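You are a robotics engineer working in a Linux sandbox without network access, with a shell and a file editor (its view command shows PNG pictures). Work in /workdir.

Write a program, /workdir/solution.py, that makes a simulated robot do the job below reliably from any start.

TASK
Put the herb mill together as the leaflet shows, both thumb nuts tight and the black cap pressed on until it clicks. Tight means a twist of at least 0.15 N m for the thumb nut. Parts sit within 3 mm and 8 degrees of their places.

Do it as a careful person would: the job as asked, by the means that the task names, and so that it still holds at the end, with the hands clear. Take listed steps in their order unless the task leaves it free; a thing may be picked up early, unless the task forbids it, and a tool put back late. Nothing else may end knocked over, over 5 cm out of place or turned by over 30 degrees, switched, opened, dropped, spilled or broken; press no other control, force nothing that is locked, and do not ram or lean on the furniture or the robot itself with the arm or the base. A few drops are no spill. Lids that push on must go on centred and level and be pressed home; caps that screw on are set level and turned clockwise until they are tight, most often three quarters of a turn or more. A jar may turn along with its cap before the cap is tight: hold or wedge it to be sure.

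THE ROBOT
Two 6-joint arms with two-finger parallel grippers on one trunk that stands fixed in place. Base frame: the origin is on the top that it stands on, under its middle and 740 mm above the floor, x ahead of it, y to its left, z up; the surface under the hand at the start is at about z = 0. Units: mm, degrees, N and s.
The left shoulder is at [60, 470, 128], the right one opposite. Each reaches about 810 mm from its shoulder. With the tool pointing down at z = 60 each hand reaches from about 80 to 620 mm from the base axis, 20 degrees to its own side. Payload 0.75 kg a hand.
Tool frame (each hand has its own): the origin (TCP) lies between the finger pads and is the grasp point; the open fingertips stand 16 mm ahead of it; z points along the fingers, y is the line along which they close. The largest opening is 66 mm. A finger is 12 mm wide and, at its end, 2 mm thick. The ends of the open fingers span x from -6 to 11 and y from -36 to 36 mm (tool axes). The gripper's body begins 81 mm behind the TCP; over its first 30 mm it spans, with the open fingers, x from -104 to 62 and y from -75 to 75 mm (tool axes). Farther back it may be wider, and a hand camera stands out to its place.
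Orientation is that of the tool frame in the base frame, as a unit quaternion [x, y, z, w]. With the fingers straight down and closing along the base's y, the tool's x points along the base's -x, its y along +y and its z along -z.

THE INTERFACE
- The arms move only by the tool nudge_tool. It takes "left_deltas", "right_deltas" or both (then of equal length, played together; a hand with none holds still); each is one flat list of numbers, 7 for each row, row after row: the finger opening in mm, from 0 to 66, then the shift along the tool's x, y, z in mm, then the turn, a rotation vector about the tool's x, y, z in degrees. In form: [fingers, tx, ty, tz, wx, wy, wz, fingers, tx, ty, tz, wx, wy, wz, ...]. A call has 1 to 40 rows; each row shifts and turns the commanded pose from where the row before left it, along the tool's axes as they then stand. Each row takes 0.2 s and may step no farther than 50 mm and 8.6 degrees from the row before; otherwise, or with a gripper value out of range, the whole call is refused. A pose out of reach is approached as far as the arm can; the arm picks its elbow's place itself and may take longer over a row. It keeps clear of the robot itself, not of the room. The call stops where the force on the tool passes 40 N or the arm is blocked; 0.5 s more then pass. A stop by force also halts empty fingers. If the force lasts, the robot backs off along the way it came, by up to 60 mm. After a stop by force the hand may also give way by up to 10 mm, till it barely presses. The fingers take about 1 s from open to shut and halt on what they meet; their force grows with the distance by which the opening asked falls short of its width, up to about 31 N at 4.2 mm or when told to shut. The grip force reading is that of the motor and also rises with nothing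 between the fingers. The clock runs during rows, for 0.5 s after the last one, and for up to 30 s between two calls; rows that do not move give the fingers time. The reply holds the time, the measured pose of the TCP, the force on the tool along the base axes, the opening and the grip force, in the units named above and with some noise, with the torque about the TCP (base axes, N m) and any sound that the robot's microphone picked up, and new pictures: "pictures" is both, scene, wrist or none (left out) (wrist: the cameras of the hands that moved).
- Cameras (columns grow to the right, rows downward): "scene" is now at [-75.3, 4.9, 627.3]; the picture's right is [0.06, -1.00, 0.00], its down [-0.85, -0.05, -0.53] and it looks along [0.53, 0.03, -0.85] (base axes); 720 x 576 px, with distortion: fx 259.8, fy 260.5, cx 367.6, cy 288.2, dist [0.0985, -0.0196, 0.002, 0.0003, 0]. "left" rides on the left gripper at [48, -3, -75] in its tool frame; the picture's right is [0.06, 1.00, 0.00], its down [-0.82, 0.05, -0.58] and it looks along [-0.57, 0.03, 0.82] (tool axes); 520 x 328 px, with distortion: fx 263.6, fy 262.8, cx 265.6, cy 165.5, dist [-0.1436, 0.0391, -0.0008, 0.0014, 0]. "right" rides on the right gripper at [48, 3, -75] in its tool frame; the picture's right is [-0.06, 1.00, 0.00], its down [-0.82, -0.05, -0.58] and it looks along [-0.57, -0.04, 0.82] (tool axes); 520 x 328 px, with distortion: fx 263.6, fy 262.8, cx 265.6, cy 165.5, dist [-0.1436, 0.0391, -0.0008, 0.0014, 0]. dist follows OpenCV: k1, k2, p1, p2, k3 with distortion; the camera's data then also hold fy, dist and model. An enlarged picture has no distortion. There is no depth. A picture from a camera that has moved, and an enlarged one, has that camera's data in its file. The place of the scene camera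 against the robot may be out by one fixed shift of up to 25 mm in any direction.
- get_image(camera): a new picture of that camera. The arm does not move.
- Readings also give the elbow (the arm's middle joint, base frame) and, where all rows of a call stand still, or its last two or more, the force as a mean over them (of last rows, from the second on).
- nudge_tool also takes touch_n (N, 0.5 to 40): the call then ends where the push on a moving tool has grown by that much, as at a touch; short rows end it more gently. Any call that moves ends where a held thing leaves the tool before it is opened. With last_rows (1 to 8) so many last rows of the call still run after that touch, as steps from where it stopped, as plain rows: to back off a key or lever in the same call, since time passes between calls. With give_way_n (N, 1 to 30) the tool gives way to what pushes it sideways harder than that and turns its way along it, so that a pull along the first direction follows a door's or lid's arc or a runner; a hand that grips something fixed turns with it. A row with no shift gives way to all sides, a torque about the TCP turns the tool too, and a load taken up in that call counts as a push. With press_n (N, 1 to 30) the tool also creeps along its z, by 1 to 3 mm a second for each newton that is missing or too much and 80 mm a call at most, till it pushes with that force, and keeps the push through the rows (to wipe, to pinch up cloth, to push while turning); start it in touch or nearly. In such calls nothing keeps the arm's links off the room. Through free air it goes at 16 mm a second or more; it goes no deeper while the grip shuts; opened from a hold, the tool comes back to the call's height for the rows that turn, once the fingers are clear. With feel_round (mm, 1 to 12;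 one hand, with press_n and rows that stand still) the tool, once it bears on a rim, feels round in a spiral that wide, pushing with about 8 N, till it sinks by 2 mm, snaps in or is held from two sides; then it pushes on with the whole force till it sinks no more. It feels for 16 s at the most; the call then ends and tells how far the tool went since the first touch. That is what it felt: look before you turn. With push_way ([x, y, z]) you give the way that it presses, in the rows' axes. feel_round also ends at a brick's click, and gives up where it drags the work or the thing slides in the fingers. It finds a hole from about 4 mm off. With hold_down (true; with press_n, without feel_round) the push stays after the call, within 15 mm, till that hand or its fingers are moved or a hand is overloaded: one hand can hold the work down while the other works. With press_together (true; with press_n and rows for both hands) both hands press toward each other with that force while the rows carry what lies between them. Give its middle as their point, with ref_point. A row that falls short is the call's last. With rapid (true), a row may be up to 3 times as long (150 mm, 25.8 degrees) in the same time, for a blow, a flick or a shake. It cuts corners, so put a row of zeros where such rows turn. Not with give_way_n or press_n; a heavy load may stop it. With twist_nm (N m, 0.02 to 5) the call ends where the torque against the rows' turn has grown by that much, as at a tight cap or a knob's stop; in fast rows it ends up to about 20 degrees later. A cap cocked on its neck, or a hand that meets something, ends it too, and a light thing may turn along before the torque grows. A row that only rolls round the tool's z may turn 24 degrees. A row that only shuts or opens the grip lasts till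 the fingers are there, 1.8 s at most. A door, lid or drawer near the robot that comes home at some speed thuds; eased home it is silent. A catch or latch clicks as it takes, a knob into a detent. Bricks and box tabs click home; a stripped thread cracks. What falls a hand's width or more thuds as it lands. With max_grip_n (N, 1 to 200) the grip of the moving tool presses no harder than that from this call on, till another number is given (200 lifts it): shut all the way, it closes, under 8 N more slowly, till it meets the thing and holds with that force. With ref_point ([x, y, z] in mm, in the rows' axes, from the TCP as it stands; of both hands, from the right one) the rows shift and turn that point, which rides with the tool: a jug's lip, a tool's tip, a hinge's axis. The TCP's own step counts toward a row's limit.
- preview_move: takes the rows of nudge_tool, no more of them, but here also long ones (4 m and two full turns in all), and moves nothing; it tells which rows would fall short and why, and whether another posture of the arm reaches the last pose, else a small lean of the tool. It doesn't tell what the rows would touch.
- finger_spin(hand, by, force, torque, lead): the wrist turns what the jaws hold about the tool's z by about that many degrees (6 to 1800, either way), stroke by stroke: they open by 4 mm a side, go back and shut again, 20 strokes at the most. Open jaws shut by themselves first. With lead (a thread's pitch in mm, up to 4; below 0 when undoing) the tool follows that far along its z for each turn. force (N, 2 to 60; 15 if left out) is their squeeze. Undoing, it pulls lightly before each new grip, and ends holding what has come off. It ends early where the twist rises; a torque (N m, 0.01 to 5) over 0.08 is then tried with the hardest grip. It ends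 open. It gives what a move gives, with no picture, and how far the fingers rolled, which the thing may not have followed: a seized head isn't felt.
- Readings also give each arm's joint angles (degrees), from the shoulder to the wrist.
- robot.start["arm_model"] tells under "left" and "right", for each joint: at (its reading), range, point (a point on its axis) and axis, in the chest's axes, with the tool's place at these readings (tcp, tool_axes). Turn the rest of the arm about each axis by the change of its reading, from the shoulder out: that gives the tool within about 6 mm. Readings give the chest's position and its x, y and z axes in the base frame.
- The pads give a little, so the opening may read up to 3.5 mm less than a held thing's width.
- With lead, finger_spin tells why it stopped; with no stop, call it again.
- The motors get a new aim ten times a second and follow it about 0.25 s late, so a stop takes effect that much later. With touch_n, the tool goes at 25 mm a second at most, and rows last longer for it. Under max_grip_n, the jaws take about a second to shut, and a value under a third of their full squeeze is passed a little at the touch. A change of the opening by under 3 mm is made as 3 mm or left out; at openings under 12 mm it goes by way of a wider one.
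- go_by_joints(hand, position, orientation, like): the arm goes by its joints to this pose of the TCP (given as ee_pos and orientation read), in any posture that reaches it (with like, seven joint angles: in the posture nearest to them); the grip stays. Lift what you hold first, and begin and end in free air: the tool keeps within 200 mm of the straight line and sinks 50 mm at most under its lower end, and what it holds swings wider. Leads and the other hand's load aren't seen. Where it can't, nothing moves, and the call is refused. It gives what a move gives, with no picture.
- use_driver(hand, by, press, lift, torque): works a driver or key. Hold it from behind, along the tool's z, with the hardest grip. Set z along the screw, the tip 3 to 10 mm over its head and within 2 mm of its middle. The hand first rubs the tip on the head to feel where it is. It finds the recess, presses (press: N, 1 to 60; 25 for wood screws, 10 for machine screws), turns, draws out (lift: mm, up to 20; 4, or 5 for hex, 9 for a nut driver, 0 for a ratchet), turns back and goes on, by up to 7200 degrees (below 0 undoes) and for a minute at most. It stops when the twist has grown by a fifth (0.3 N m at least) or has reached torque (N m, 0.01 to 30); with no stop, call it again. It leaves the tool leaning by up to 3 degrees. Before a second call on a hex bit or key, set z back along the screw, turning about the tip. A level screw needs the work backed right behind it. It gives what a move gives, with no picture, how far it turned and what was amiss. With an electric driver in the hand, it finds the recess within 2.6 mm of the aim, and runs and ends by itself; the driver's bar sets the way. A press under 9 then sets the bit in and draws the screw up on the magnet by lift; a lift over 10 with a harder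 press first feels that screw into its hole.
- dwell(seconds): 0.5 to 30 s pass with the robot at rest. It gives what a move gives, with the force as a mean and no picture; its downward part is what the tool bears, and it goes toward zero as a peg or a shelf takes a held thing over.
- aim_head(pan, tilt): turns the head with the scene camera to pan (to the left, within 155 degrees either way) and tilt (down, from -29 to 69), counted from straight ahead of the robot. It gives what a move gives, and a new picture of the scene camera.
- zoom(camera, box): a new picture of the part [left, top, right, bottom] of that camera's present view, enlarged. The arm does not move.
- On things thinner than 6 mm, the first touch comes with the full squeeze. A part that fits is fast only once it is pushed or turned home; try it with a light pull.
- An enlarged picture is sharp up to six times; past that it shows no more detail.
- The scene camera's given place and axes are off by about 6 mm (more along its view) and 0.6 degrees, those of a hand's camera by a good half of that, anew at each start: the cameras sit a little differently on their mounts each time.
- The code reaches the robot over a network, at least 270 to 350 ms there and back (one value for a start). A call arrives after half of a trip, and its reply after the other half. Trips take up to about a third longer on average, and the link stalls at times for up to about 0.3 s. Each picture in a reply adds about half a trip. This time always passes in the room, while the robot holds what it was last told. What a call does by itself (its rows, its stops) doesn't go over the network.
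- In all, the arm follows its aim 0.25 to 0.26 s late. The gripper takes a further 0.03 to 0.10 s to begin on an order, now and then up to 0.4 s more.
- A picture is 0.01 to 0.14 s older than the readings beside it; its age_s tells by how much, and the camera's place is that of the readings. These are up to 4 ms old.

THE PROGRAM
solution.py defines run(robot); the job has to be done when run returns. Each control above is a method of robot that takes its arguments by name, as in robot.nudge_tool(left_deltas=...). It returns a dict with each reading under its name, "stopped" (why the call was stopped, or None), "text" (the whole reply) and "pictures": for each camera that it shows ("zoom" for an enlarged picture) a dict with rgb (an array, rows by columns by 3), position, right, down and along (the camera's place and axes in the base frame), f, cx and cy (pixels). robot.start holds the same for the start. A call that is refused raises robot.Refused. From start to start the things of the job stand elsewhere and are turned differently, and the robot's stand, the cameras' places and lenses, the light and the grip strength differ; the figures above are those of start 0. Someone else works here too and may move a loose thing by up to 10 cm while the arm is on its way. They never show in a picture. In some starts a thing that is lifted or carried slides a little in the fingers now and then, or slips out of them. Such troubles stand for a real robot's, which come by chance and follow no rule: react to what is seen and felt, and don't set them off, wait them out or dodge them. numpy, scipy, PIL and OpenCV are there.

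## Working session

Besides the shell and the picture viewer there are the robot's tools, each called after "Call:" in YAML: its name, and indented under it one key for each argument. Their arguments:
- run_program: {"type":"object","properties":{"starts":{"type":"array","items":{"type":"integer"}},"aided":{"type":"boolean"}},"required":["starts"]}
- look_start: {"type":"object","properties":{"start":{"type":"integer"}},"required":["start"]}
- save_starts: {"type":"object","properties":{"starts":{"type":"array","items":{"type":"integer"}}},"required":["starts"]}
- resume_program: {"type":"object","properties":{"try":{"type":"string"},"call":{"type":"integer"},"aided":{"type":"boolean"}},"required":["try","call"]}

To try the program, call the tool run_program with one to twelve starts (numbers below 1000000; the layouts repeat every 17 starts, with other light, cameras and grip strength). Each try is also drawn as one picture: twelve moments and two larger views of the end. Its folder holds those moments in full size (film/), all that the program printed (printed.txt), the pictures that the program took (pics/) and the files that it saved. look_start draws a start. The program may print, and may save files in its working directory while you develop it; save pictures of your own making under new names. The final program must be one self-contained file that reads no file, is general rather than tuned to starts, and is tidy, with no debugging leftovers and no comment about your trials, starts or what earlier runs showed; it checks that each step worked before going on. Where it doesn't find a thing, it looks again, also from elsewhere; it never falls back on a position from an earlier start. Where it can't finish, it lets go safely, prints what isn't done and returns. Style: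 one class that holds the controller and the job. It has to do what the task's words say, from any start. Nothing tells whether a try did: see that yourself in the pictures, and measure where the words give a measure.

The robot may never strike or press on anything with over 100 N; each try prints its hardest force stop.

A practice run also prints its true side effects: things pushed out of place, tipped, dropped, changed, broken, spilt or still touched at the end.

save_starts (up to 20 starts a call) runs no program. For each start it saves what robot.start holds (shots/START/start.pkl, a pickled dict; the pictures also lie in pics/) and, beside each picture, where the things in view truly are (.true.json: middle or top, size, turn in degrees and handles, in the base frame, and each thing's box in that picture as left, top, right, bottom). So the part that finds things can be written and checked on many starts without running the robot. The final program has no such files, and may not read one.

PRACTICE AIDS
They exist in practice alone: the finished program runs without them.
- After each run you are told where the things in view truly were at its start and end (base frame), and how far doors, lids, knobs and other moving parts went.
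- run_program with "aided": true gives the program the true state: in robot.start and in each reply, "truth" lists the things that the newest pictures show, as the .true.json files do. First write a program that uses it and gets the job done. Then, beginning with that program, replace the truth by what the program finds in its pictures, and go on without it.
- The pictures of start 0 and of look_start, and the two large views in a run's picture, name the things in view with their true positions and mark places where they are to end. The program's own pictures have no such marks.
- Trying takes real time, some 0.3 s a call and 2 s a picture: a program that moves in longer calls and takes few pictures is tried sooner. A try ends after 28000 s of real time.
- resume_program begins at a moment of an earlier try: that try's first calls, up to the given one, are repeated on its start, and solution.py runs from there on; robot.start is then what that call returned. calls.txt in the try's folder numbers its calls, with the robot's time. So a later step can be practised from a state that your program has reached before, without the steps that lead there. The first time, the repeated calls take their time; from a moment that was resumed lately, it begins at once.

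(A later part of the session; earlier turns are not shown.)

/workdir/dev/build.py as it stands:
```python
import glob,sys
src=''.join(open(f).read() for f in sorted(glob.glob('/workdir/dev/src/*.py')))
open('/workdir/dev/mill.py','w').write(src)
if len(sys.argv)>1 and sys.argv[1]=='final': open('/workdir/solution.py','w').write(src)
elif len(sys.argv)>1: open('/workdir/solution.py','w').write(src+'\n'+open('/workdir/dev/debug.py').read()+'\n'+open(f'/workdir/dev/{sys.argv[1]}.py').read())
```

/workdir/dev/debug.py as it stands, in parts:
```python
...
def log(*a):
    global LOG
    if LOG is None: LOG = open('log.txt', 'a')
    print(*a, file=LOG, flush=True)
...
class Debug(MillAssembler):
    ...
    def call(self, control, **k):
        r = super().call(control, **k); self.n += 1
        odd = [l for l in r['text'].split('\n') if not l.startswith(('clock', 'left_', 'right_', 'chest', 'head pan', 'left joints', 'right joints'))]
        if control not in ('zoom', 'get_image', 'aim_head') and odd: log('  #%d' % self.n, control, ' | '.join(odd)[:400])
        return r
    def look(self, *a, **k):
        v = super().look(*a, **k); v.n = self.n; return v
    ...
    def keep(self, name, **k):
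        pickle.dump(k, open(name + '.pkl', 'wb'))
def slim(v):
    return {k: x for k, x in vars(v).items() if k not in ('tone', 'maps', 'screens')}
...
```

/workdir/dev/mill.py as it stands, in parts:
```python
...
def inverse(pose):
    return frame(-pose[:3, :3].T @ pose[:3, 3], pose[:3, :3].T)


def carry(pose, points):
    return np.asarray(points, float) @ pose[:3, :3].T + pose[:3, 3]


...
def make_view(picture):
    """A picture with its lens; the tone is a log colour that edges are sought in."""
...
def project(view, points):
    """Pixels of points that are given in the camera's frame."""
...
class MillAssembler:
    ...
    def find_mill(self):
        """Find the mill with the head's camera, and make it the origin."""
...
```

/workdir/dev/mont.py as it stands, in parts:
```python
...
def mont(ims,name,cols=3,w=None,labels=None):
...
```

```bash
cd /workdir; cat dev/src/40_arm.py dev/src/50_controller.py
```

```text
# --------------------------------------------------------------- the arms

SIDES = {"left": 1, "right": -1}
SHOULDER = np.array([60.0, 470.0, 128.0])
UPPER_ARM, FOREARM, HAND = np.array([59.55, 300.0]), 300.0, 199.7
LINKS = np.array([(0, 0, 0), (59.55, 0, 300), (200, 0, 0), (100, 0, 0), (104.7, 0, 0), (95, 0, 0)])
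FLANGE = np.array([[0.0, 0, 1], [0, 1, 0], [-1, 0, 0]])
JOINT_LOW = np.array([-100, -90, 10, -100, 15, -160])
JOINT_HIGH = np.array([150, 64, 170, 100, 118, 160])
STIFFNESS = np.array([43, 265, 227, 78, 37, 10.4])      # N m per radian


def chain(side, q):
    """The tool's pose in the base frame, with each joint's place and axis."""
    sign = SIDES[side]
    axes, place, points, ways = np.eye(3), SHOULDER * [1, sign, 1], [], []
    for way, angle, link in zip(([0, 0, -sign], [0, 1, 0], [0, 1, 0], [-sign, 0, 0], [0, 1, 0], [-sign, 0, 0]),
                                q - [0, 0, 90, 0, 0, 0], LINKS):
        points.append(place)
        ways.append(axes @ way)
        axes = axes @ turn(np.multiply(way, angle))
        place = place + axes @ link
    return Record(pose=frame(place, axes @ FLANGE), points=np.array(points), axes=np.array(ways))


def joints_for(side, pose):
    """The joint angles that give a pose in the base frame, or that come nearest to it."""
    sign = SIDES[side]
    wrist = pose[:3, 3] - HAND * pose[:3, 2] - SHOULDER * [1, sign, 1]
    out, span, upper = norm(wrist[:2]), norm(wrist), norm(UPPER_ARM)
    rise = np.arctan2(wrist[2], out) + np.arccos(np.clip(
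        (upper ** 2 + span ** 2 - FOREARM ** 2) / (2 * upper * span), -1, 1))
    shoulder = heading(UPPER_ARM) - np.degrees(rise)
    pitch = -heading([out - upper * np.cos(rise), wrist[2] - upper * np.sin(rise)])
    rest = (turn(UP * heading(wrist)) @ turn([0, pitch, 0])).T @ pose[:3, :3] @ FLANGE.T
    return np.array([-sign * heading(wrist), shoulder, pitch - shoulder + 90,
                     -sign * heading([-rest[2, 0], rest[1, 0]]), np.degrees(np.arccos(np.clip(rest[0, 0], -1, 1))),
                     -sign * heading([rest[0, 2], rest[0, 1]])])


def within_limits(q):
    return bool(np.all((q > JOINT_LOW) & (q < JOINT_HIGH)) and q[2] > 22)


def jacobian(side, q, point=(0, 0, 0)):
    """How a point of the tool shifts (mm) and turns (degrees) for a degree of each joint."""
    arm = chain(side, q)
    return np.r_[np.radians(np.cross(arm.axes, carry(arm.pose, point) - arm.points)).T, arm.axes.T]


def gravity(side, q):
    """The torque (N m) that the arm's weight puts on each joint."""
    arm = chain(side, q)
    p = arm.points
    centres = [0.25 * p[1] + 0.75 * p[2], (p[2] + p[3]) / 2, (p[3] + p[4]) / 2, (p[4] + p[5]) / 2,
               carry(arm.pose, [-8, 0, -95])]
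    torque = np.zeros(6)
    for link, (mass, centre) in enumerate(zip((0.8, 0.32, 0.41, 0.12, 0.75), centres), 2):
        torque[:link] += mass * 9.81e-3 * np.sum(arm.axes * np.cross(UP, centre - p), 1)[:link]
    return torque


def trunk_cloud():
    """Points on the camera mast and on the feet of the arms."""
    mast = lathe([(48, 0), (48, 60), (40, 60), (40, 620)], sides=16)
    feet = [lathe([(112, 0), (112, 15), (75, 15), (75, 150), (0, 170)], SHOULDER[:2] * [1, sign], 24)
            for sign in (1, -1)]
    return surface(solid([mast, *feet], 1000), 12)


TRUNK = trunk_cloud()


# ---------------------------------------------------------------- the job

PARKED = np.array([20.0, -20.0, 70.0, 0.0, 100.0, 0.0])
SIDE_LIMIT = 590.0      # no part of an arm goes farther than this to the side of the base


class MillAssembler:
    """Controls both arms and their cameras, and assembles the mill with them."""

    def __init__(self, robot):
        self.robot = robot
        self.state = robot.start
        self.base = HOME            # the robot's base
        self.head_error = HOME      # takes the head camera's read pose to its true one
        self.things = {}            # name: Record(kind, pose) of all that stands on the table or the mill
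        self.arms = [self.new_arm(side) for side in SIDES]

    # ---------------------------------------------------------- readings

    def new_arm(self, side):
        read = self.read_pose(side)
        return Record(
            side=side, q=joints_for(side, read), aim=read, adrift=True, opening=66.0, held=None,
            mount=inverse(read) @ make_view(self.state["pictures"][side]).pose,
            errors=np.zeros(15), sightings=[], finger_fit=None, local=HOME,
            friction=np.array([[0, -0.2, -0.2, -0.7, -1.0, 0], np.zeros(6), [0.25, 0.45, 0.45, 0.15, 0.15, 0.25]]).T,
            doubt=np.tile(np.diag([0.1, 0.3, 0.12]) ** 2, (6, 1, 1)))

    def read_pose(self, side):
        return frame(self.state[side + "_ee_pos"], Rotation.from_quat(self.state[side + "_orientation"]).as_matrix())

    def call(self, control, **arguments):
        reply = getattr(self.robot, control)(**arguments)
        if "left_ee_pos" in reply:
            self.state = reply
            for arm in self.arms:
                arm.q = joints_for(arm.side, self.read_pose(arm.side))
        return reply

    def width(self, arm):
        return self.state[arm.side + "_gripper_width"]

    def tool(self, arm, q=None, errors=None):
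        """Where the tool truly is at the given or the present joint readings."""
        errors = arm.errors if errors is None else errors
        reading = chain(arm.side, (arm.q if q is None else q) + errors[3:9]).pose
        return arm.local @ frame(errors[:3]) @ self.base @ reading

    def joints(self, arm, pose):
        """The joint readings at which the tool truly has the pose."""
        return joints_for(arm.side, inverse(arm.local @ frame(arm.errors[:3]) @ self.base) @ pose) - arm.errors[3:9]

    def camera_mount(self, arm, errors=None):
        return shifted(arm.mount, (arm.errors if errors is None else errors)[9:])

    def other(self, arm):
        return self.arms[arm is self.arms[0]]

    # ------------------------------------------------------------ moving

    def lag_terms(self, arm, q, ways):
        """What each joint's lag behind its aim depends on: its load, a constant, and its way of turning."""
        load = gravity(arm.side, q)
        return np.c_[load, np.ones(6), ways * [1, 0.3 + 0.14 * abs(load[1]), 1, 1, 1, 1]]

    def lag(self, arm, q, ways):
        return np.sum(self.lag_terms(arm, q, ways) * arm.friction, 1)

    def learn_lag(self, arm, before, ways, runs):
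        """Update each joint's sag and friction from where it came to rest."""
        terms = self.lag_terms(arm, arm.q, ways)
        surprise = joints_for(arm.side, arm.aim) - arm.q - self.lag(arm, arm.q, ways)
        for j in np.flatnonzero(ways):
            moved = runs[j] > 0.6 or (arm.q[j] - before[j]) * ways[j] > 0.08
            if moved or surprise[j] * ways[j] > 0:
                doubt = arm.doubt[j] + np.diag([0, 0.05 + min(runs[j], 20) * 0.01, 0.02]) ** 2
                gain = doubt @ terms[j] / (terms[j] @ doubt @ terms[j] + 0.1 ** 2)
                arm.friction[j] += gain * (surprise[j] + (0 if moved else 0.05 * ways[j]))
                arm.doubt[j] = doubt - np.outer(gain, terms[j] @ doubt)

    def play(self, arm, aims, still=1, **options):
        """Send the arm through the aims (joint angles). Returns why it stopped, if it did."""
        rows = []
        for aim in aims:
            pose = chain(arm.side, aim).pose
            step, arm.aim = inverse(arm.aim) @ pose, pose
            shift, swing = step[:3, 3], rotvec(step)
            count = int(max(norm(shift) / 45, norm(swing) / 8.2)) + 1
            rows += [[arm.opening, *(shift @ turn(swing * k / count) / count), *(swing / count)] for k in range(count)]
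        rows += [[arm.opening, 0, 0, 0, 0, 0, 0]] * still
        for first in range(0, len(rows), 40):
            reply = self.call("nudge_tool", **{arm.side + "_deltas": np.ravel(rows[first:first + 40]).tolist()},
                              **options)
            if reply["stopped"] or "out of reach" in reply["text"]:
                arm.aim, arm.adrift = self.read_pose(arm.side), True
                arm.doubt[:, 1, 1] += 1.0
                return reply["stopped"] or "out of reach"
        return None

    def follow(self, arm, path, push=None, free=True, still=1):
        """Follow a path of joint readings, aiming ahead of each joint by its sag and friction.

        push is a force and torque (N, N m) to be exerted at the end; free means that nothing is touched.
        """
        before, last, ways, runs, aims = arm.q, arm.q, np.zeros(6), np.zeros(6), []
        for q in path:
            moving = np.abs(q - last) > 0.04
            new_ways = np.where(moving, np.sign(q - last), ways)
            runs = runs * (new_ways == ways) + np.abs(q - last) * moving
            ways, last = new_ways, np.where(moving, q, last)
            aims.append(q + self.lag(arm, q, ways))
        if len(path) > 1:
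            first = path[min(2, len(path) - 1)] - before
            aims.insert(0, before + self.lag(arm, before, 0.7 * np.sign(first) * (np.abs(first) > 0.1)))
        if push is not None:
            aims.append(aims[-1] + self.give(arm, push))
        stopped = self.play(arm, aims, still)
        if stopped:
            raise RuntimeError(f"the {arm.side} arm was stopped: {stopped}")
        if free and push is None:
            self.learn_lag(arm, before, ways, runs)

    def give(self, arm, wrench):
        """How far each joint's aim must lie ahead for the tool to exert the force and torque."""
        torque = jacobian(arm.side, arm.q).T @ np.r_[np.degrees(wrench[:3]) / 1000, wrench[3:]]
        return np.degrees(torque / STIFFNESS)

    def line(self, arm, start, end, step=8.0):
        """The joint readings along a straight line between two poses of the tool."""
        change = difference(end, start)
        count = int(max(norm(change[:3]) / step, norm(change[3:]) / 5)) + 1
        return [self.joints(arm, shifted(start, change * k / count)) for k in range(1, count + 1)]

    def slide(self, arm, pose, step=8.0, **options):
        self.follow(arm, self.line(arm, self.tool(arm), pose, step), **options)

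    def settle(self, arm, pose, point=(0, 0, 0), within=0.3, height=1.5):
        """Bring a point of the tool to where the pose has it; the last bit is done with three joints."""
        for _ in range(7):
            miss = carry(pose, point) - carry(self.tool(arm), point)
            swing = norm(difference(pose, self.tool(arm))[3:])
            if norm(miss[:2]) < within and abs(miss[2]) < height and swing < 1.5:
                break
            if norm(miss[:2]) > 2.5 or abs(miss[2]) > 5 or swing > 1.5:
                self.follow(arm, [self.joints(arm, pose)])
            else:
                self.follow(arm, [arm.q + self.fine_step(arm, miss, point, abs(miss[2]) > 0.6 * height)])

    def fine_step(self, arm, shift, point, with_shoulder=True):
        """A small shift of a point of the tool, made by the wrist and, for the height, the shoulder."""
        used = [1, 3, 4] if with_shoulder else [3, 4]
        slopes = (self.base[:3, :3] @ jacobian(arm.side, arm.q + arm.errors[3:9], point)[:3])[:len(used), used]
        step = np.zeros(6)
        step[used] = np.linalg.solve(slopes.T @ slopes + 0.05 * np.eye(len(used)), slopes.T @ shift[:len(used)])
        return step

    def set_fingers(self, arm, opening, **options):
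        arm.opening = float(opening)
        self.play(arm, [], still=2, **options)

    def take_up_aim(self, arm):
        """Give the arm an absolute aim, so that the steps that follow start from a known one."""
        aim = arm.q + self.lag(arm, arm.q, np.zeros(6))
        pose = chain(arm.side, aim).pose
        try:
            self.call("go_by_joints", hand=arm.side, position=pose[:3, 3].tolist(),
                      orientation=Rotation.from_matrix(pose[:3, :3]).as_quat().tolist(),
                      like=np.insert(aim, 2, 0).tolist())
            arm.aim, arm.adrift = pose, False
        except self.robot.Refused:
            arm.adrift = True

    # ---------------------------------------------------- keeping clear

    def surroundings(self, arm, without=(), opening=None, load=None):
        """What the hand must keep clear of, and the hull of the hand with its load."""
        load = load or arm.held
        clouds = [carry(thing.pose, CLOUDS[thing.kind]) for name, thing in self.things.items() if name not in without]
        blocks = []
        if load:
            low, high = CLOUDS[load.kind].min(0), CLOUDS[load.kind].max(0)
            blocks = [carry(load.pose, block(*np.c_[low, high].ravel()))]
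        opening = max(self.width(arm), arm.opening) if opening is None else opening
        return Record(cloud=np.concatenate(clouds + [carry(self.base, TRUNK)]).astype(np.float32),
                      hull=hand_hull(opening, blocks))

    def clearance(self, arm, q, room, floor=True):
        """The least distance between the arm at these readings and its surroundings."""
        if not within_limits(q):
            return -99.0
        pose = self.tool(arm, q)
        corners = carry(pose, room.hull.corners)
        links = chain(arm.side, q + arm.errors[3:9]).points
        forearm = links[2] + np.linspace(0, 1, 6)[:, None] * (links[4] - links[2])
        knee = links[1] + chain(arm.side, q * [1, 1, 0, 0, 0, 0]).pose[:3, 2] * 300
        gaps = [hull_gap(room.hull, pose, room.cloud), norm(forearm[:, :2]).min() - 85,
                SIDE_LIMIT - np.abs(carry(inverse(self.base), corners)[:, 1]).max(),
                SIDE_LIMIT - 45 - max(np.abs(forearm[:, 1]).max(), abs(knee[1]))]
        return min(gaps + [corners[:, 2].min()] * floor)

    def swing(self, arm, start, end, step):
        """Evenly spaced readings between two postures, about the step (mm) apart at the tool."""
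        reach = norm(jacobian(arm.side, (start + end) / 2)[:3] @ (end - start))
        count = int(max(reach / step, norm((end - start)[[0, 3, 4, 5]]) / (0.25 * step))) + 1
        return [start + (end - start) * k / count for k in range(1, count + 1)]

    def route(self, arm, goal, margin):
        """The shortest clear way to a posture, over raised or drawn-in postures at its two ends."""
        room = self.surroundings(arm)
        ends = [Record(q=q, at=self.tool(arm, q)[:3, 3], gap=self.clearance(arm, q, room)) for q in (arm.q, goal)]
        checked = {}

        def clear(a, b):
            key = (a.tobytes(), b.tobytes())
            if key not in checked:
                checked[key] = all(self.clearance(arm, q, room) > min(
                    margin, *[end.gap - 1.5 + 0.12 * norm(self.tool(arm, q)[:3, 3] - end.at) for end in ends])
                    for q in self.swing(arm, a, b, 14)[::-1])
            return checked[key]

        def stops(q):
            lifted = [self.joints(arm, raised(self.tool(arm, q), h)) for h in (30, 60, 100, 140, 190)]
            drawn = [p + share * (np.r_[p[0], PARKED[1:5], p[5]] - p)
                     for p in (q, lifted[1]) for share in (0.25, 0.5, 1)]
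            return [q] + [p for p in lifted + drawn + [PARKED] if within_limits(p)]

        ways = sorted(([arm.q, a, b, goal] for a, b in product(stops(arm.q), stops(goal))),
                      key=lambda way: norm(np.diff(way, axis=0) * [1, 1, 1, 0.4, 0.4, 0.3]).sum())
        for start, a, b, end in ways:
            if clear(start, a) and clear(b, end) and clear(a, b):
                return [(p, q) for p, q in ((start, a), (a, b), (b, end)) if p is not q]
        raise RuntimeError(f"no clear way for the {arm.side} arm")

    def travel(self, arm, goal, margin=18.0):
        """Go to a pose of the tool, or a posture, round whatever is in the way."""
        arm.local = HOME
        goal = self.joints(arm, goal) if goal.ndim == 2 else goal
        if np.abs(goal - arm.q).max() < 0.5:
            return
        if arm.adrift and self.clearance(arm, arm.q, self.surroundings(arm)) > 15:
            self.take_up_aim(arm)
        path = []
        for start, end in self.route(arm, goal, margin):
            path += self.swing(arm, start, end, 20 if arm.held else 28)
            path.append(path[-1])
        self.follow(arm, path, still=0)

    def park(self, arm):
        if np.abs(arm.q - PARKED).max() > 4:
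            self.travel(arm, PARKED.copy())

    # ----------------------------------------------------------- looking

    def look(self, arm, points=None, margin=8.0):
        """A picture from a hand's camera (the head's if arm is None), enlarged round the points."""
        camera = arm.side if arm else "scene"
        if points is None:
            picture = self.call("get_image", camera=camera)["pictures"][camera]
        else:
            lens = self.lenses[camera]
            pose = self.tool(arm) @ self.camera_mount(arm) if arm else self.head_error @ lens.pose
            points = carry(inverse(pose), points)
            pixels = np.clip(project(lens, points), 0, lens.size)
            pad = margin * lens.f[0] / max(points[:, 2].mean(), 40)
            size = lens.size * np.clip(np.max((np.ptp(pixels, axis=0) + 2 * pad) / lens.size), 1 / 6, 1)
            corner = np.clip((pixels.min(0) + pixels.max(0) - size) / 2, 0, lens.size - size)
            picture = self.call("zoom", camera=camera, box=[*corner.tolist(), *(corner + size).tolist()])["pictures"]["zoom"]
        view = make_view(picture)
        if arm:
            arm.q = view.q = joints_for(arm.side, view.pose @ inverse(arm.mount))
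            view.pose = self.tool(arm) @ self.camera_mount(arm)
            view.screens = [(finger_solid(self.width(arm)), self.tool(arm))]
        else:
            view.pose, view.screens = self.head_error @ view.pose, []
        return view

    def in_the_way(self, view, place, without=()):
        """The solids that may hide something at the place from this view."""
        eye, found = view.pose[:3, 3], list(view.screens)
        for name, thing in self.things.items():
            cloud = CLOUDS[thing.kind]
            middle = carry(thing.pose, cloud.mean(0))
            share = np.clip((middle - eye) @ (place - eye) / norm(place - eye) ** 2, 0, 1)
            if name not in without and norm(eye + share * (place - eye) - middle) < norm(np.ptp(cloud, axis=0)) / 2 + 60:
                found.append((SHAPES[thing.kind], thing.pose))
        return found

    def vantages(self, arm, point, distance, leans=(0, 20, 40), margin=15.0):
        """Clear postures from which the hand's camera sees the point at this distance, above the fingers."""
        room = self.surroundings(arm)
        ahead = arm.mount[:3, 3] * [1, 0, 1] + distance * np.array([-0.33, 0, 0.94])
        outward = heading(point - carry(self.base, SHOULDER * [1, SIDES[arm.side], 1]))
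        for aside, lean in product((0, 30, -30, 60, -60, 100, -100, 140, -140), leans):
            axes = pointing(outward + aside, lean)
            q = self.joints(arm, frame(point - axes @ ahead, axes))
            if self.clearance(arm, q, room) > margin:
                yield q

    # ------------------------------------------------------- calibration

    def find_mill(self):
        """Find the mill with the head's camera, and make it the origin."""
        self.call("aim_head", pan=0, tilt=60)
        for arm in self.arms:
            self.take_up_aim(arm)
            self.follow(arm, self.swing(arm, arm.q, PARKED, 28))
        view = self.look(None)
        self.lenses = {name: make_view(picture) for name, picture in self.robot.start["pictures"].items()}
        self.lenses["scene"] = view
        shifts, trials = grid(60, 3), []
        for x, y, yaw in product((200, 320, 440), (-120, 0, 120), (-12, 0, 12)):
            scores = sweep(view, view.pose, SHAPES["mill"], upright([x, y, 0], yaw), shifts, 1, count=150)
            trials.append((scores.max(), upright([x, y, 0] + shifts[scores.argmax()], yaw)))
        for _, pose in sorted(trials, key=lambda trial: -trial[0])[:4]:
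            close = self.look(None, carry(pose, CLOUDS["mill"]), 25)
            found = resect(close, inverse(pose) @ close.pose, SHAPES["mill"], 25)
            if found.quality > 0.45:
                self.head_error = found.pose @ inverse(close.pose)
                mill = inverse(self.head_error)
                self.base = inverse(upright(mill[:3, 3] * [1, 1, 0], heading(mill[:3, 0])))
                self.things["mill"] = Record(kind="mill", pose=HOME)
                return
        raise RuntimeError("the mill was not found")

    def calibrate(self, arm):
        """Learn the errors of the arm's readings from views of its fingers and of the mill."""
        postures = list(self.vantages(arm, UP * 65, 235, (0, 15, 30, 45), 25))
        postures = [q for q in postures if self.tool(arm, q)[2, 3] > 165 and abs(q[5]) < 100]
        done = [min(postures, key=lambda q: norm(q[3:] - [0, 70, 0]))]
        self.travel(arm, done[0], 25)
        self.measure_mount(arm)
        while len(arm.sightings) < 6 and len(done) < 11:
            first = len(arm.sightings) < 2
            self.sight_mill(arm, self.look(arm, CLOUDS["mill"], 45 if first else 15), 55 if first else 15)
            if len(arm.sightings) < 6:
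                done.append(max(postures, key=lambda q: min(norm(q - p) for p in done)))
                self.travel(arm, done[-1], 25)
        if len(arm.sightings) < 4:
            raise RuntimeError(f"the {arm.side} hand's camera does not see the mill well enough")

    def measure_mount(self, arm):
        """Find how the camera sits on the hand from the fingers at two openings."""
        shots = []
        for opening in (20, 66):
            self.set_fingers(arm, opening)
            shape = finger_solid(self.width(arm))
            shots.append((self.look(arm, carry(self.tool(arm), finger_solid(66).points), 10), shape))
        trials = [np.r_[shift + [0, 0, depth], 0, 0, 0] for shift in grid(6, 1.5) for depth in (-8, -4, 0, 4, 8)]
        shifts = -np.array(trials)[:, :3]
        scores = sum(sweep(view, arm.mount, shape, HOME, shifts, 4) for view, shape in shots)
        start = trials[scores.argmax()]
        result = fit(lambda x: [(view, shifted(arm.mount, start + x), shape, HOME, ()) for view, shape in shots],
                     [4, 4, 4, 0.4, 0.4, 1], (10, 8, 6, 5, 4, 3, 2, 1.5))
        arm.errors[9:] = start + result.x
        arm.finger_fit = (start + result.x, result.covariance + np.diag([0.4, 0.2, 0.4, 0.1, 0.1, 0.1]) ** 2)
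        return result

    def sight_mill(self, arm, view, reach):
        """Locate the camera from the mill in the view, and refit the arm's errors to all such sightings."""
        others = view.screens + [(SHAPES[t.kind], t.pose) for name, t in self.things.items()
                                 if name != "mill" and norm(t.pose[:2, 3]) < 70]
        found = resect(view, view.pose, SHAPES["mill"], reach, others)
        if found.quality > 0.45:
            noise = found.covariance + np.diag([0.4, 0.4, 0.4, 0.1, 0.1, 0.1]) ** 2
            arm.sightings.append((view.q, found.pose, np.linalg.cholesky(np.linalg.inv(noise)).T))
            self.refit(arm)
        return found

    def refit(self, arm):
        arm.local = HOME
        mount, noise = arm.finger_fit
        trust = np.linalg.cholesky(np.linalg.inv(noise)).T

        def misses(errors):
            seen = [weight @ difference(pose, self.tool(arm, q, errors) @ self.camera_mount(arm, errors))
                    for q, pose, weight in arm.sightings]
            seen = [miss / (1 + (norm(miss) / 8) ** 2) ** 0.25 for miss in seen]
            return np.concatenate([*seen, errors[:9] / [15, 15, 2, 1.5, 1, 1, 2, 2, 2], trust @ (errors[9:] - mount)])

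        arm.errors = least_squares(misses, arm.errors, max_nfev=20).x
```

```bash
cd /workdir; cat dev/debug.py dev/x1.py dev/mont.py; ls runs; ls shots | head -30
```

```text
# ---- development only
import pickle, time, traceback, json, os
from PIL import Image
np.set_printoptions(precision=2, suppress=True, linewidth=200)
LOG = None
def log(*a):
    global LOG
    if LOG is None: LOG = open('log.txt', 'a')
    print(*a, file=LOG, flush=True)
def draw(view, items, scale=1):
    im = cv2.resize(view.rgb, None, fx=scale, fy=scale, interpolation=cv2.INTER_CUBIC)
    for k, (cam, s, T, others) in enumerate(items):
        i = outline(view, cam, s, T, others)
        for u, v in (project(view, carry(inverse(cam) @ T, s.points[i])) + .5) * scale - .5:
            im[int(round(v)), int(round(u))] = [(255, 0, 255), (0, 255, 255), (255, 255, 0)][k % 3]
    return im
class Debug(MillAssembler):
    n = 0; lastview = None
    def call(self, control, **k):
        r = super().call(control, **k); self.n += 1
        odd = [l for l in r['text'].split('\n') if not l.startswith(('clock', 'left_', 'right_', 'chest', 'head pan', 'left joints', 'right joints'))]
        if control not in ('zoom', 'get_image', 'aim_head') and odd: log('  #%d' % self.n, control, ' | '.join(odd)[:400])
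        return r
    def look(self, *a, **k):
        v = super().look(*a, **k); v.n = self.n; return v
    def show(self, tag, view, items):
        Image.fromarray(draw(view, items)).save(f'o{view.n:04d}_{tag}.jpg', quality=88)
    def keep(self, name, **k):
        pickle.dump(k, open(name + '.pkl', 'wb'))
def slim(v):
    return {k: x for k, x in vars(v).items() if k not in ('tone', 'maps', 'screens')}
def fat(d):
    v = Record(**d); v.tone = np.log(cv2.GaussianBlur(v.rgb.astype(np.float32), (0, 0), 0.9) + 25); v.maps = {}; v.screens = []; return v
class X(Debug):
    def sight_mill(self, arm, view, reach):
        before=view.pose; f=super().sight_mill(arm,view,reach)
        log(' sight',arm.side,view.q,'q %.2f'%f.quality,difference(f.pose,before),np.sqrt(np.diag(f.covariance)))
        self.show('mill',view,[(f.pose,SHAPES['mill'],HOME,view.screens)]); self.V.append(dict(slim(view),found=f.pose,quality=f.quality,side=arm.side,width=self.width(arm))); return f
    def measure_mount(self,arm):
        r=super().measure_mount(arm); log(' mount',arm.errors[9:],r.quality,np.sqrt(np.diag(r.covariance)))
    def learn_lag(self,arm,before,ways,runs):
        self.F.append((arm.side,before,arm.q,ways,runs,joints_for(arm.side,arm.aim),self.lag(arm,arm.q,ways))); super().learn_lag(arm,before,ways,runs); log('   lag',self.n,self.state['clock'],arm.q,joints_for(arm.side,arm.aim)-arm.q+gravity(arm.side,arm.q)*[0,.216,.25,.73,1.5,0])
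def run(robot):
    m=X(robot); m.V=[]; m.F=[]; t=time.process_time(); tiles=[]
    try:
        m.find_mill(); log('mill',inverse(m.base)[:3,3],heading(inverse(m.base)[:3,0]),rotvec(m.head_error),time.process_time()-t)
        tiles.append(slim(m.look(None)))
        for x,y in ():
            tiles.append(slim(m.look(None,carry(m.base,[[x+a,y+b,c] for a in(-160,160) for b in (-175,175) for c in (0,50)]),0)))
        m.things['leaflet']=Record(kind='leaflet',pose=frame([235,0,0]))
        for arm in m.arms:
            m.calibrate(arm); log(arm.side,arm.errors,time.process_time()-t)
            for q,pose,w in arm.sightings: log('   res',difference(pose,m.tool(arm,q)@m.camera_mount(arm)))
            rng=np.random.default_rng(1); R=pointing(heading(-carry(m.base,SHOULDER*[1,SIDES[arm.side],1])),25)
            m.travel(arm,frame([0,0,200],R))
            for k in range(0):
                goal=frame([0,0,170]+rng.uniform(-4,4,3),R); m.slide(arm,raised(goal,20)); m.slide(arm,goal); e0=difference(m.tool(arm),goal); n=m.n
                m.settle(arm,goal); e1=difference(m.tool(arm),goal); n=m.n-n
                m.follow(arm,[arm.q+m.fine_step(arm,-UP*5,(0,0,0))]); log(' settle',e0,n,e1,'sink',difference(m.tool(arm),goal)[:3])
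            log(arm.friction.T); m.park(arm)
    except Exception: log(traceback.format_exc()); print('EXC')
    m.keep('data',V=m.V,F=m.F,tiles=tiles,base=m.base,head=m.head_error); log('cpu',time.process_time()-t)
import sys,pickle,numpy as np,cv2
from PIL import Image
def pics(path):
    L=pickle.load(open(path+'/log.pkl','rb'))['log']
    out=[]
    for l in L:
        for k,p in (l['reply'].get('pictures') or {}).items():
            p=dict(p); p['tag']=l.get('tag',''); p['state']=l['state']; p['cam']=l['args'].get('camera',k); out.append(p)
    return out
def mont(ims,name,cols=3,w=None,labels=None):
    ims=[np.ascontiguousarray(i) for i in ims]
    if w: ims=[cv2.resize(i,(w,int(round(i.shape[0]*w/i.shape[1]))),interpolation=cv2.INTER_AREA if w<i.shape[1] else cv2.INTER_CUBIC) for i in ims]
    H=max(i.shape[0] for i in ims); W=max(i.shape[1] for i in ims)
    rows=-(-len(ims)//cols); o=np.zeros((rows*H,cols*W,3),np.uint8)
    for k,i in enumerate(ims):
        y,x=k//cols*H,k%cols*W; o[y:y+i.shape[0],x:x+i.shape[1]]=i if i.ndim==3 else i[...,None]
        if labels: cv2.putText(o,str(labels[k]),(x+3,y+14),0,0.5,(255,255,0),1)
    Image.fromarray(o).save(name)
if __name__=='__main__':
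    P=[p for p in pics(sys.argv[1]) if any(p['tag'].startswith(t) for t in sys.argv[2].split(','))]
    mont([p['rgb'] for p in P],'/workdir/m.png',int(sys.argv[3]) if len(sys.argv)>3 else 3,int(sys.argv[4]) if len(sys.argv)>4 else None,[p['tag'] for p in P])
001_start0
003_start0
004_start0
004_start2
005_start0
006_start0
007_start0
008_start0
008_start1
008_start3
009_start0
010_start0
010_start13
010_start8
011_start0
011_start8
012_start0
013_start0
014_start0
015_start0
016_start0
017_start8
0
1
10
11
12
13
14
15
16
2
3
4
5
6
7
8
9
```

View /workdir/start0/pics/000_scene.png

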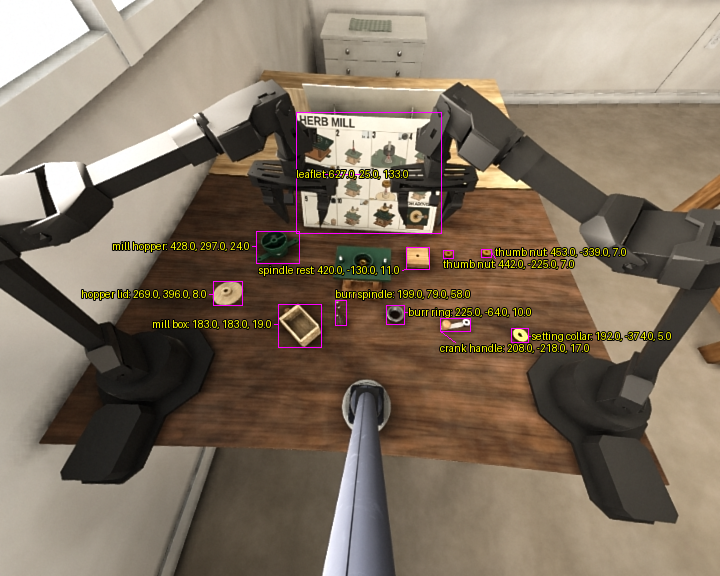

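```bash
cd /workdir; ls shots/0 shots/0/pics; cat shots/0/pics/*scene*.true.json | python3 -c "
import json,sys
d=json.load(sys.stdin)
print(json.dumps(d)[:3000])"; ls runs/012_start0 runs/012_start0/pics | head -60
```

```text
shots/0:
pics
start.pkl

shots/0/pics:
000_left.json
000_left.png
000_left.true.json
000_right.json
000_right.png
000_right.true.json
000_scene.json
000_scene.png
000_scene.true.json
{"time_s": 0.0, "things": [{"name": "mill box", "centre": [183.0, 183.0, 19.0], "size": [58.0, 105.0, 38.0], "yaw": 138.0, "tilt": 0, "foot_top_z": [0.0, 38.0], "box": [278, 304, 321, 347]}, {"name": "burr spindle", "centre": [199.0, 79.0, 58.0], "size": [30.0, 30.0, 115.0], "yaw": 59.0, "tilt": 0, "foot_top_z": [0.0, 115.0], "box": [335, 300, 346, 325]}, {"name": "burr ring", "centre": [225.0, -64.0, 10.0], "size": [46.0, 46.0, 20.0], "yaw": 167.0, "tilt": 0, "foot_top_z": [0.0, 20.0], "box": [386, 305, 404, 324]}, {"name": "mill hopper", "centre": [428.0, 297.0, 24.0], "size": [139.0, 72.0, 48.0], "yaw": 131.0, "tilt": 0, "foot_top_z": [0.0, 48.0], "handles": [[428.0, 297.0, 42.0]], "box": [256, 231, 299, 263]}, {"name": "hopper lid", "centre": [269.0, 396.0, 8.0], "size": [74.0, 74.0, 15.0], "yaw": 68.0, "tilt": 0, "foot_top_z": [0.0, 15.0], "handles": [[269.0, 396.0, 10.0]], "box": [213, 281, 242, 305]}, {"name": "setting collar", "centre": [192.0, -374.0, 5.0], "size": [34.0, 34.0, 10.0], "yaw": 9.0, "tilt": 0, "foot_top_z": [0.0, 10.0], "box": [511, 328, 528, 342]}, {"name": "crank handle", "centre": [208.0, -218.0, 17.0], "size": [77.0, 22.0, 33.0], "yaw": 106.0, "tilt": 0, "foot_top_z": [0.0, 33.0], "box": [440, 318, 470, 331]}, {"name": "thumb nut", "centre": [453.0, -339.0, 7.0], "size": [24.0, 24.0, 14.0], "yaw": -11.0, "tilt": 0, "foot_top_z": [0.0, 14.0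], "box": [481, 249, 491, 257]}, {"name": "thumb nut", "centre": [442.0, -225.0, 7.0], "size": [24.0, 24.0, 14.0], "yaw": -4.0, "tilt": 0, "foot_top_z": [0.0, 14.0], "box": [443, 250, 453, 258]}, {"name": "spindle cap", "centre": [443.0, -42.0, 8.0], "size": [18.0, 18.0, 15.0], "yaw": 48.0, "tilt": 0, "foot_top_z": [0.0, 15.0]}, {"name": "spindle rest", "centre": [420.0, -130.0, 11.0], "size": [64.0, 64.0, 22.0], "yaw": -90.0, "tilt": 0, "foot_top_z": [0.0, 22.0], "box": [406, 247, 429, 269]}, {"name": "leaflet", "centre": [627.0, 25.0, 133.0], "size": [420.0, 193.0, 265.0], "yaw": -91.0, "tilt": 0, "foot_top_z": [0.0, 265.0], "box": [296, 112, 441, 233]}]}
runs/012_start0:
calls.txt
data.pkl
film
film.png
log.txt
o0020_mill.jpg
o0022_mill.jpg
o0024_mill.jpg
o0026_mill.jpg
o0028_mill.jpg
o0030_mill.jpg
o0080_mill.jpg
o0082_mill.jpg
pics
printed.txt
solution.py

runs/012_start0/pics:
000_left.json
000_left.png
000_right.json
000_right.png
000_scene.json
000_scene.png
001_scene.json
001_scene.png
007_scene.json
007_scene.png
008_zoom.json
008_zoom.png
009_scene.json
009_scene.png
010_zoom.json
010_zoom.png
011_zoom.json
011_zoom.png
012_zoom.json
012_zoom.png
013_zoom.json
013_zoom.png
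014_zoom.json
014_zoom.png
015_zoom.json
015_zoom.png
019_zoom.json
019_zoom.png
021_zoom.json
021_zoom.png
022_zoom.json
022_zoom.png
025_zoom.json
025_zoom.png
029_zoom.json
029_zoom.png
031_zoom.json
031_zoom.png
034_zoom.json
034_zoom.png
036_zoom.json
```

```bash
cd /workdir/dev; sed -i 's/JOINT_LOW = np.array(\[-100,/JOINT_LOW = np.array([-62,/; s/JOINT_HIGH = np.array(\[150,/JOINT_HIGH = np.array([75,/' src/40_arm.py; grep -n JOINT_ src/40_arm.py
python3 - <<'E'
import pickle,numpy as np
d=pickle.load(open('/workdir/runs/012_start0/data.pkl','rb'))
for t in d['tiles']: print(t['rgb'].shape,t['f'],t['c'])
import sys; sys.path.insert(0,'/workdir/dev')
from mont import mont
mont([t['rgb'] for t in d['tiles']],'/workdir/m.png',3,520)
E
cat /workdir/runs/012_start0/calls.txt | head -20
```

```text
8:JOINT_LOW = np.array([-62, -90, 10, -100, 15, -160])
9:JOINT_HIGH = np.array([75, 64, 170, 100, 118, 160])
42:    return bool(np.all((q > JOINT_LOW) & (q < JOINT_HIGH)) and q[2] > 22)
(576, 720, 3) [259.8 260.5] [367.6 288.2]
(579, 720, 3) [872.3 872.3] [-190.5   39.6]
(579, 720, 3) [1026.6 1026.6] [359.6   9.8]
(579, 720, 3) [850.3 850.3] [904.6  50.8]
(579, 720, 3) [1199.8 1199.8] [-224.1  464.5]
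(579, 720, 3) [1385.4 1385.4] [358.5 497.8]
(579, 720, 3) [1177.5 1177.5] [938.3 475.8]
1 1.3 s aim_head
2 2.5 s go_by_joints
3 6.1 s nudge_tool
4 7.2 s go_by_joints
5 11.0 s nudge_tool
6 11.4 s get_image
7 13.0 s zoom
8 14.0 s get_image
9 14.5 s zoom
10 15.0 s zoom
11 15.5 s zoom
12 16.1 s zoom
13 16.7 s zoom
14 17.2 s zoom
15 21.8 s nudge_tool
16 23.7 s nudge_tool
17 24.0 s zoom
18 26.1 s nudge_tool
19 26.4 s zoom
20 27.2 s zoom
```

View /workdir/m.png

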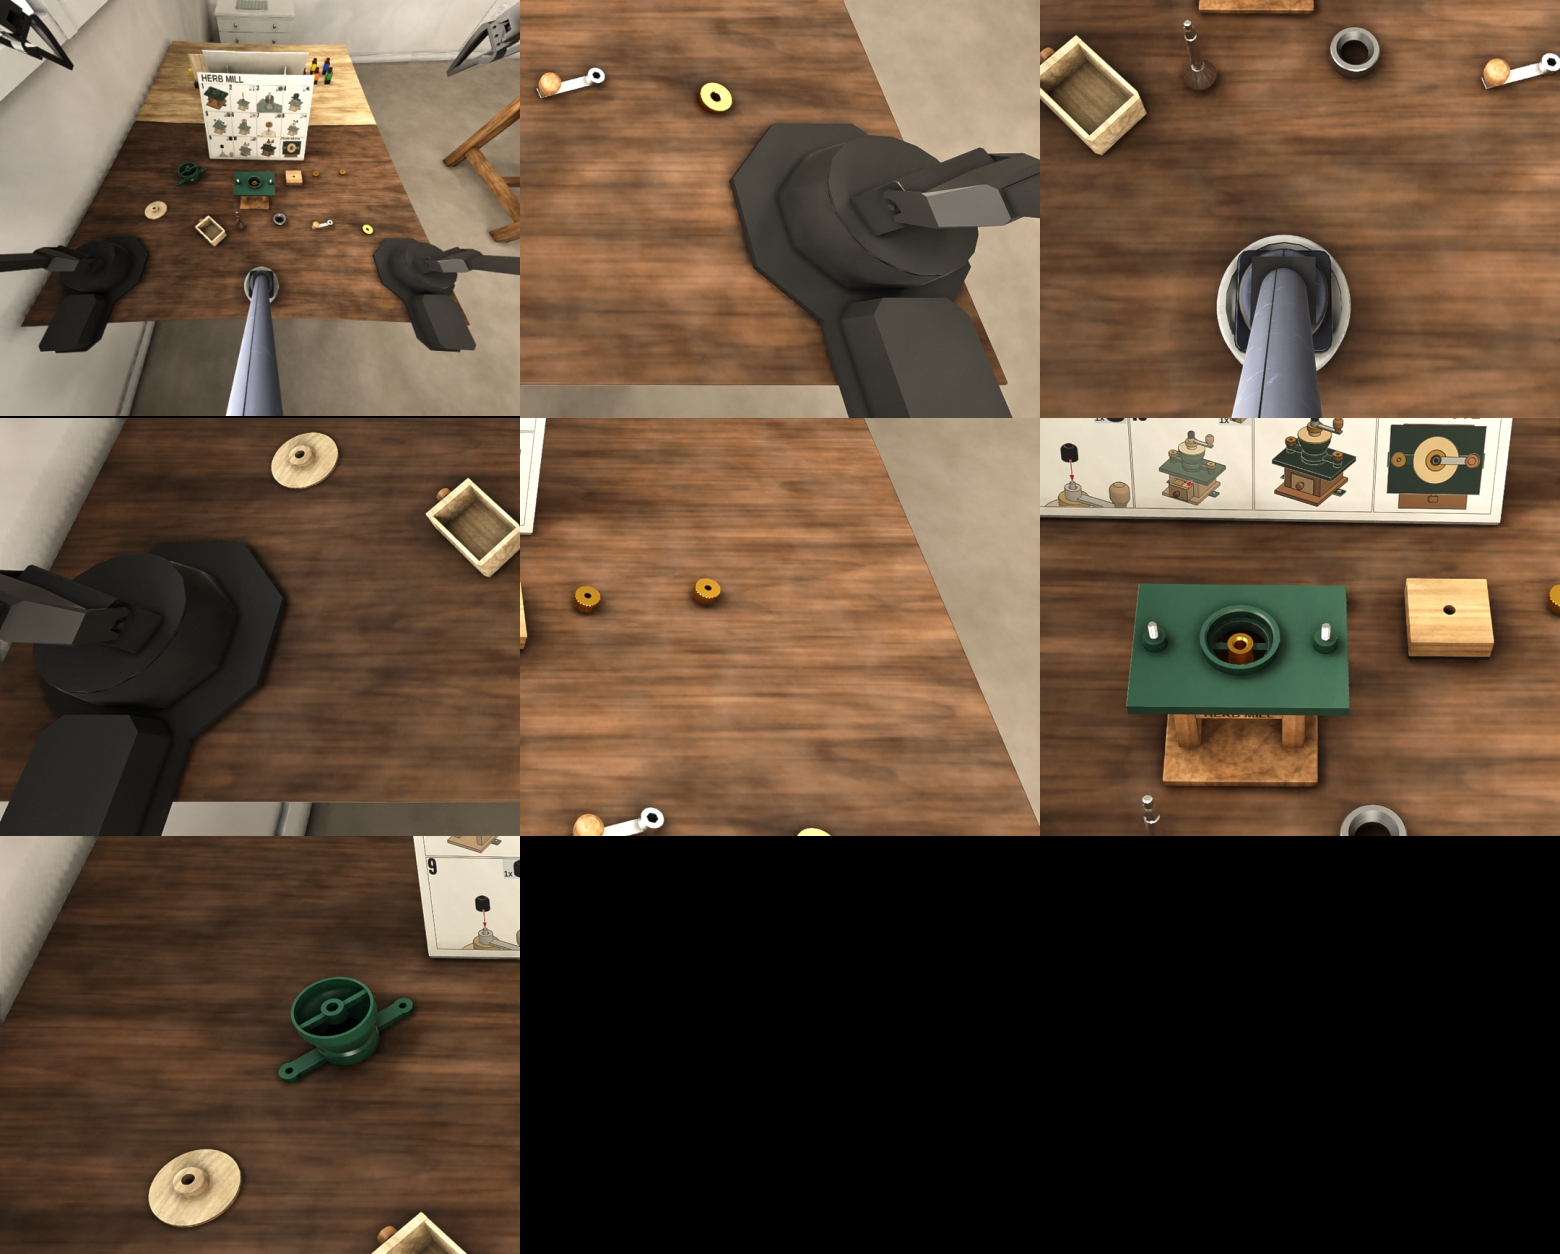

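```bash
cd /workdir/dev; cat > x2.py <<'E'
def run(robot):
    m=Debug(robot); tiles=[]
    try:
        m.find_mill()
        full=m.look(None); lens=m.lenses['scene']
        mid=project(lens,carry(inverse(full.pose)@m.base,[270,0,0]))
        for i in (-1,0,1):
            for j in (-0.5,0.5):
                c=mid+[i*140,j*111]
                pic=m.call('zoom',camera='scene',box=[c[0]-72,c[1]-57.6,c[0]+72,c[1]+57.6])['pictures']['zoom']
                v=make_view(pic); v.pose=m.head_error@v.pose; tiles.append(slim(v))
        leaf=m.look(None,carry(m.base,[[x,y,z] for x in (420,720) for y in (-260,360) for z in (0,270)]),0)
        m.keep('data',full=slim(full),tiles=tiles,leaf=slim(leaf),base=m.base,head=m.head_error,truth=m.state.get('truth'),truth0=robot.start.get('truth'))
    except Exception: log(traceback.format_exc()); print('EXC')
E
python3 build.py x2
```

```text
(no output)
```

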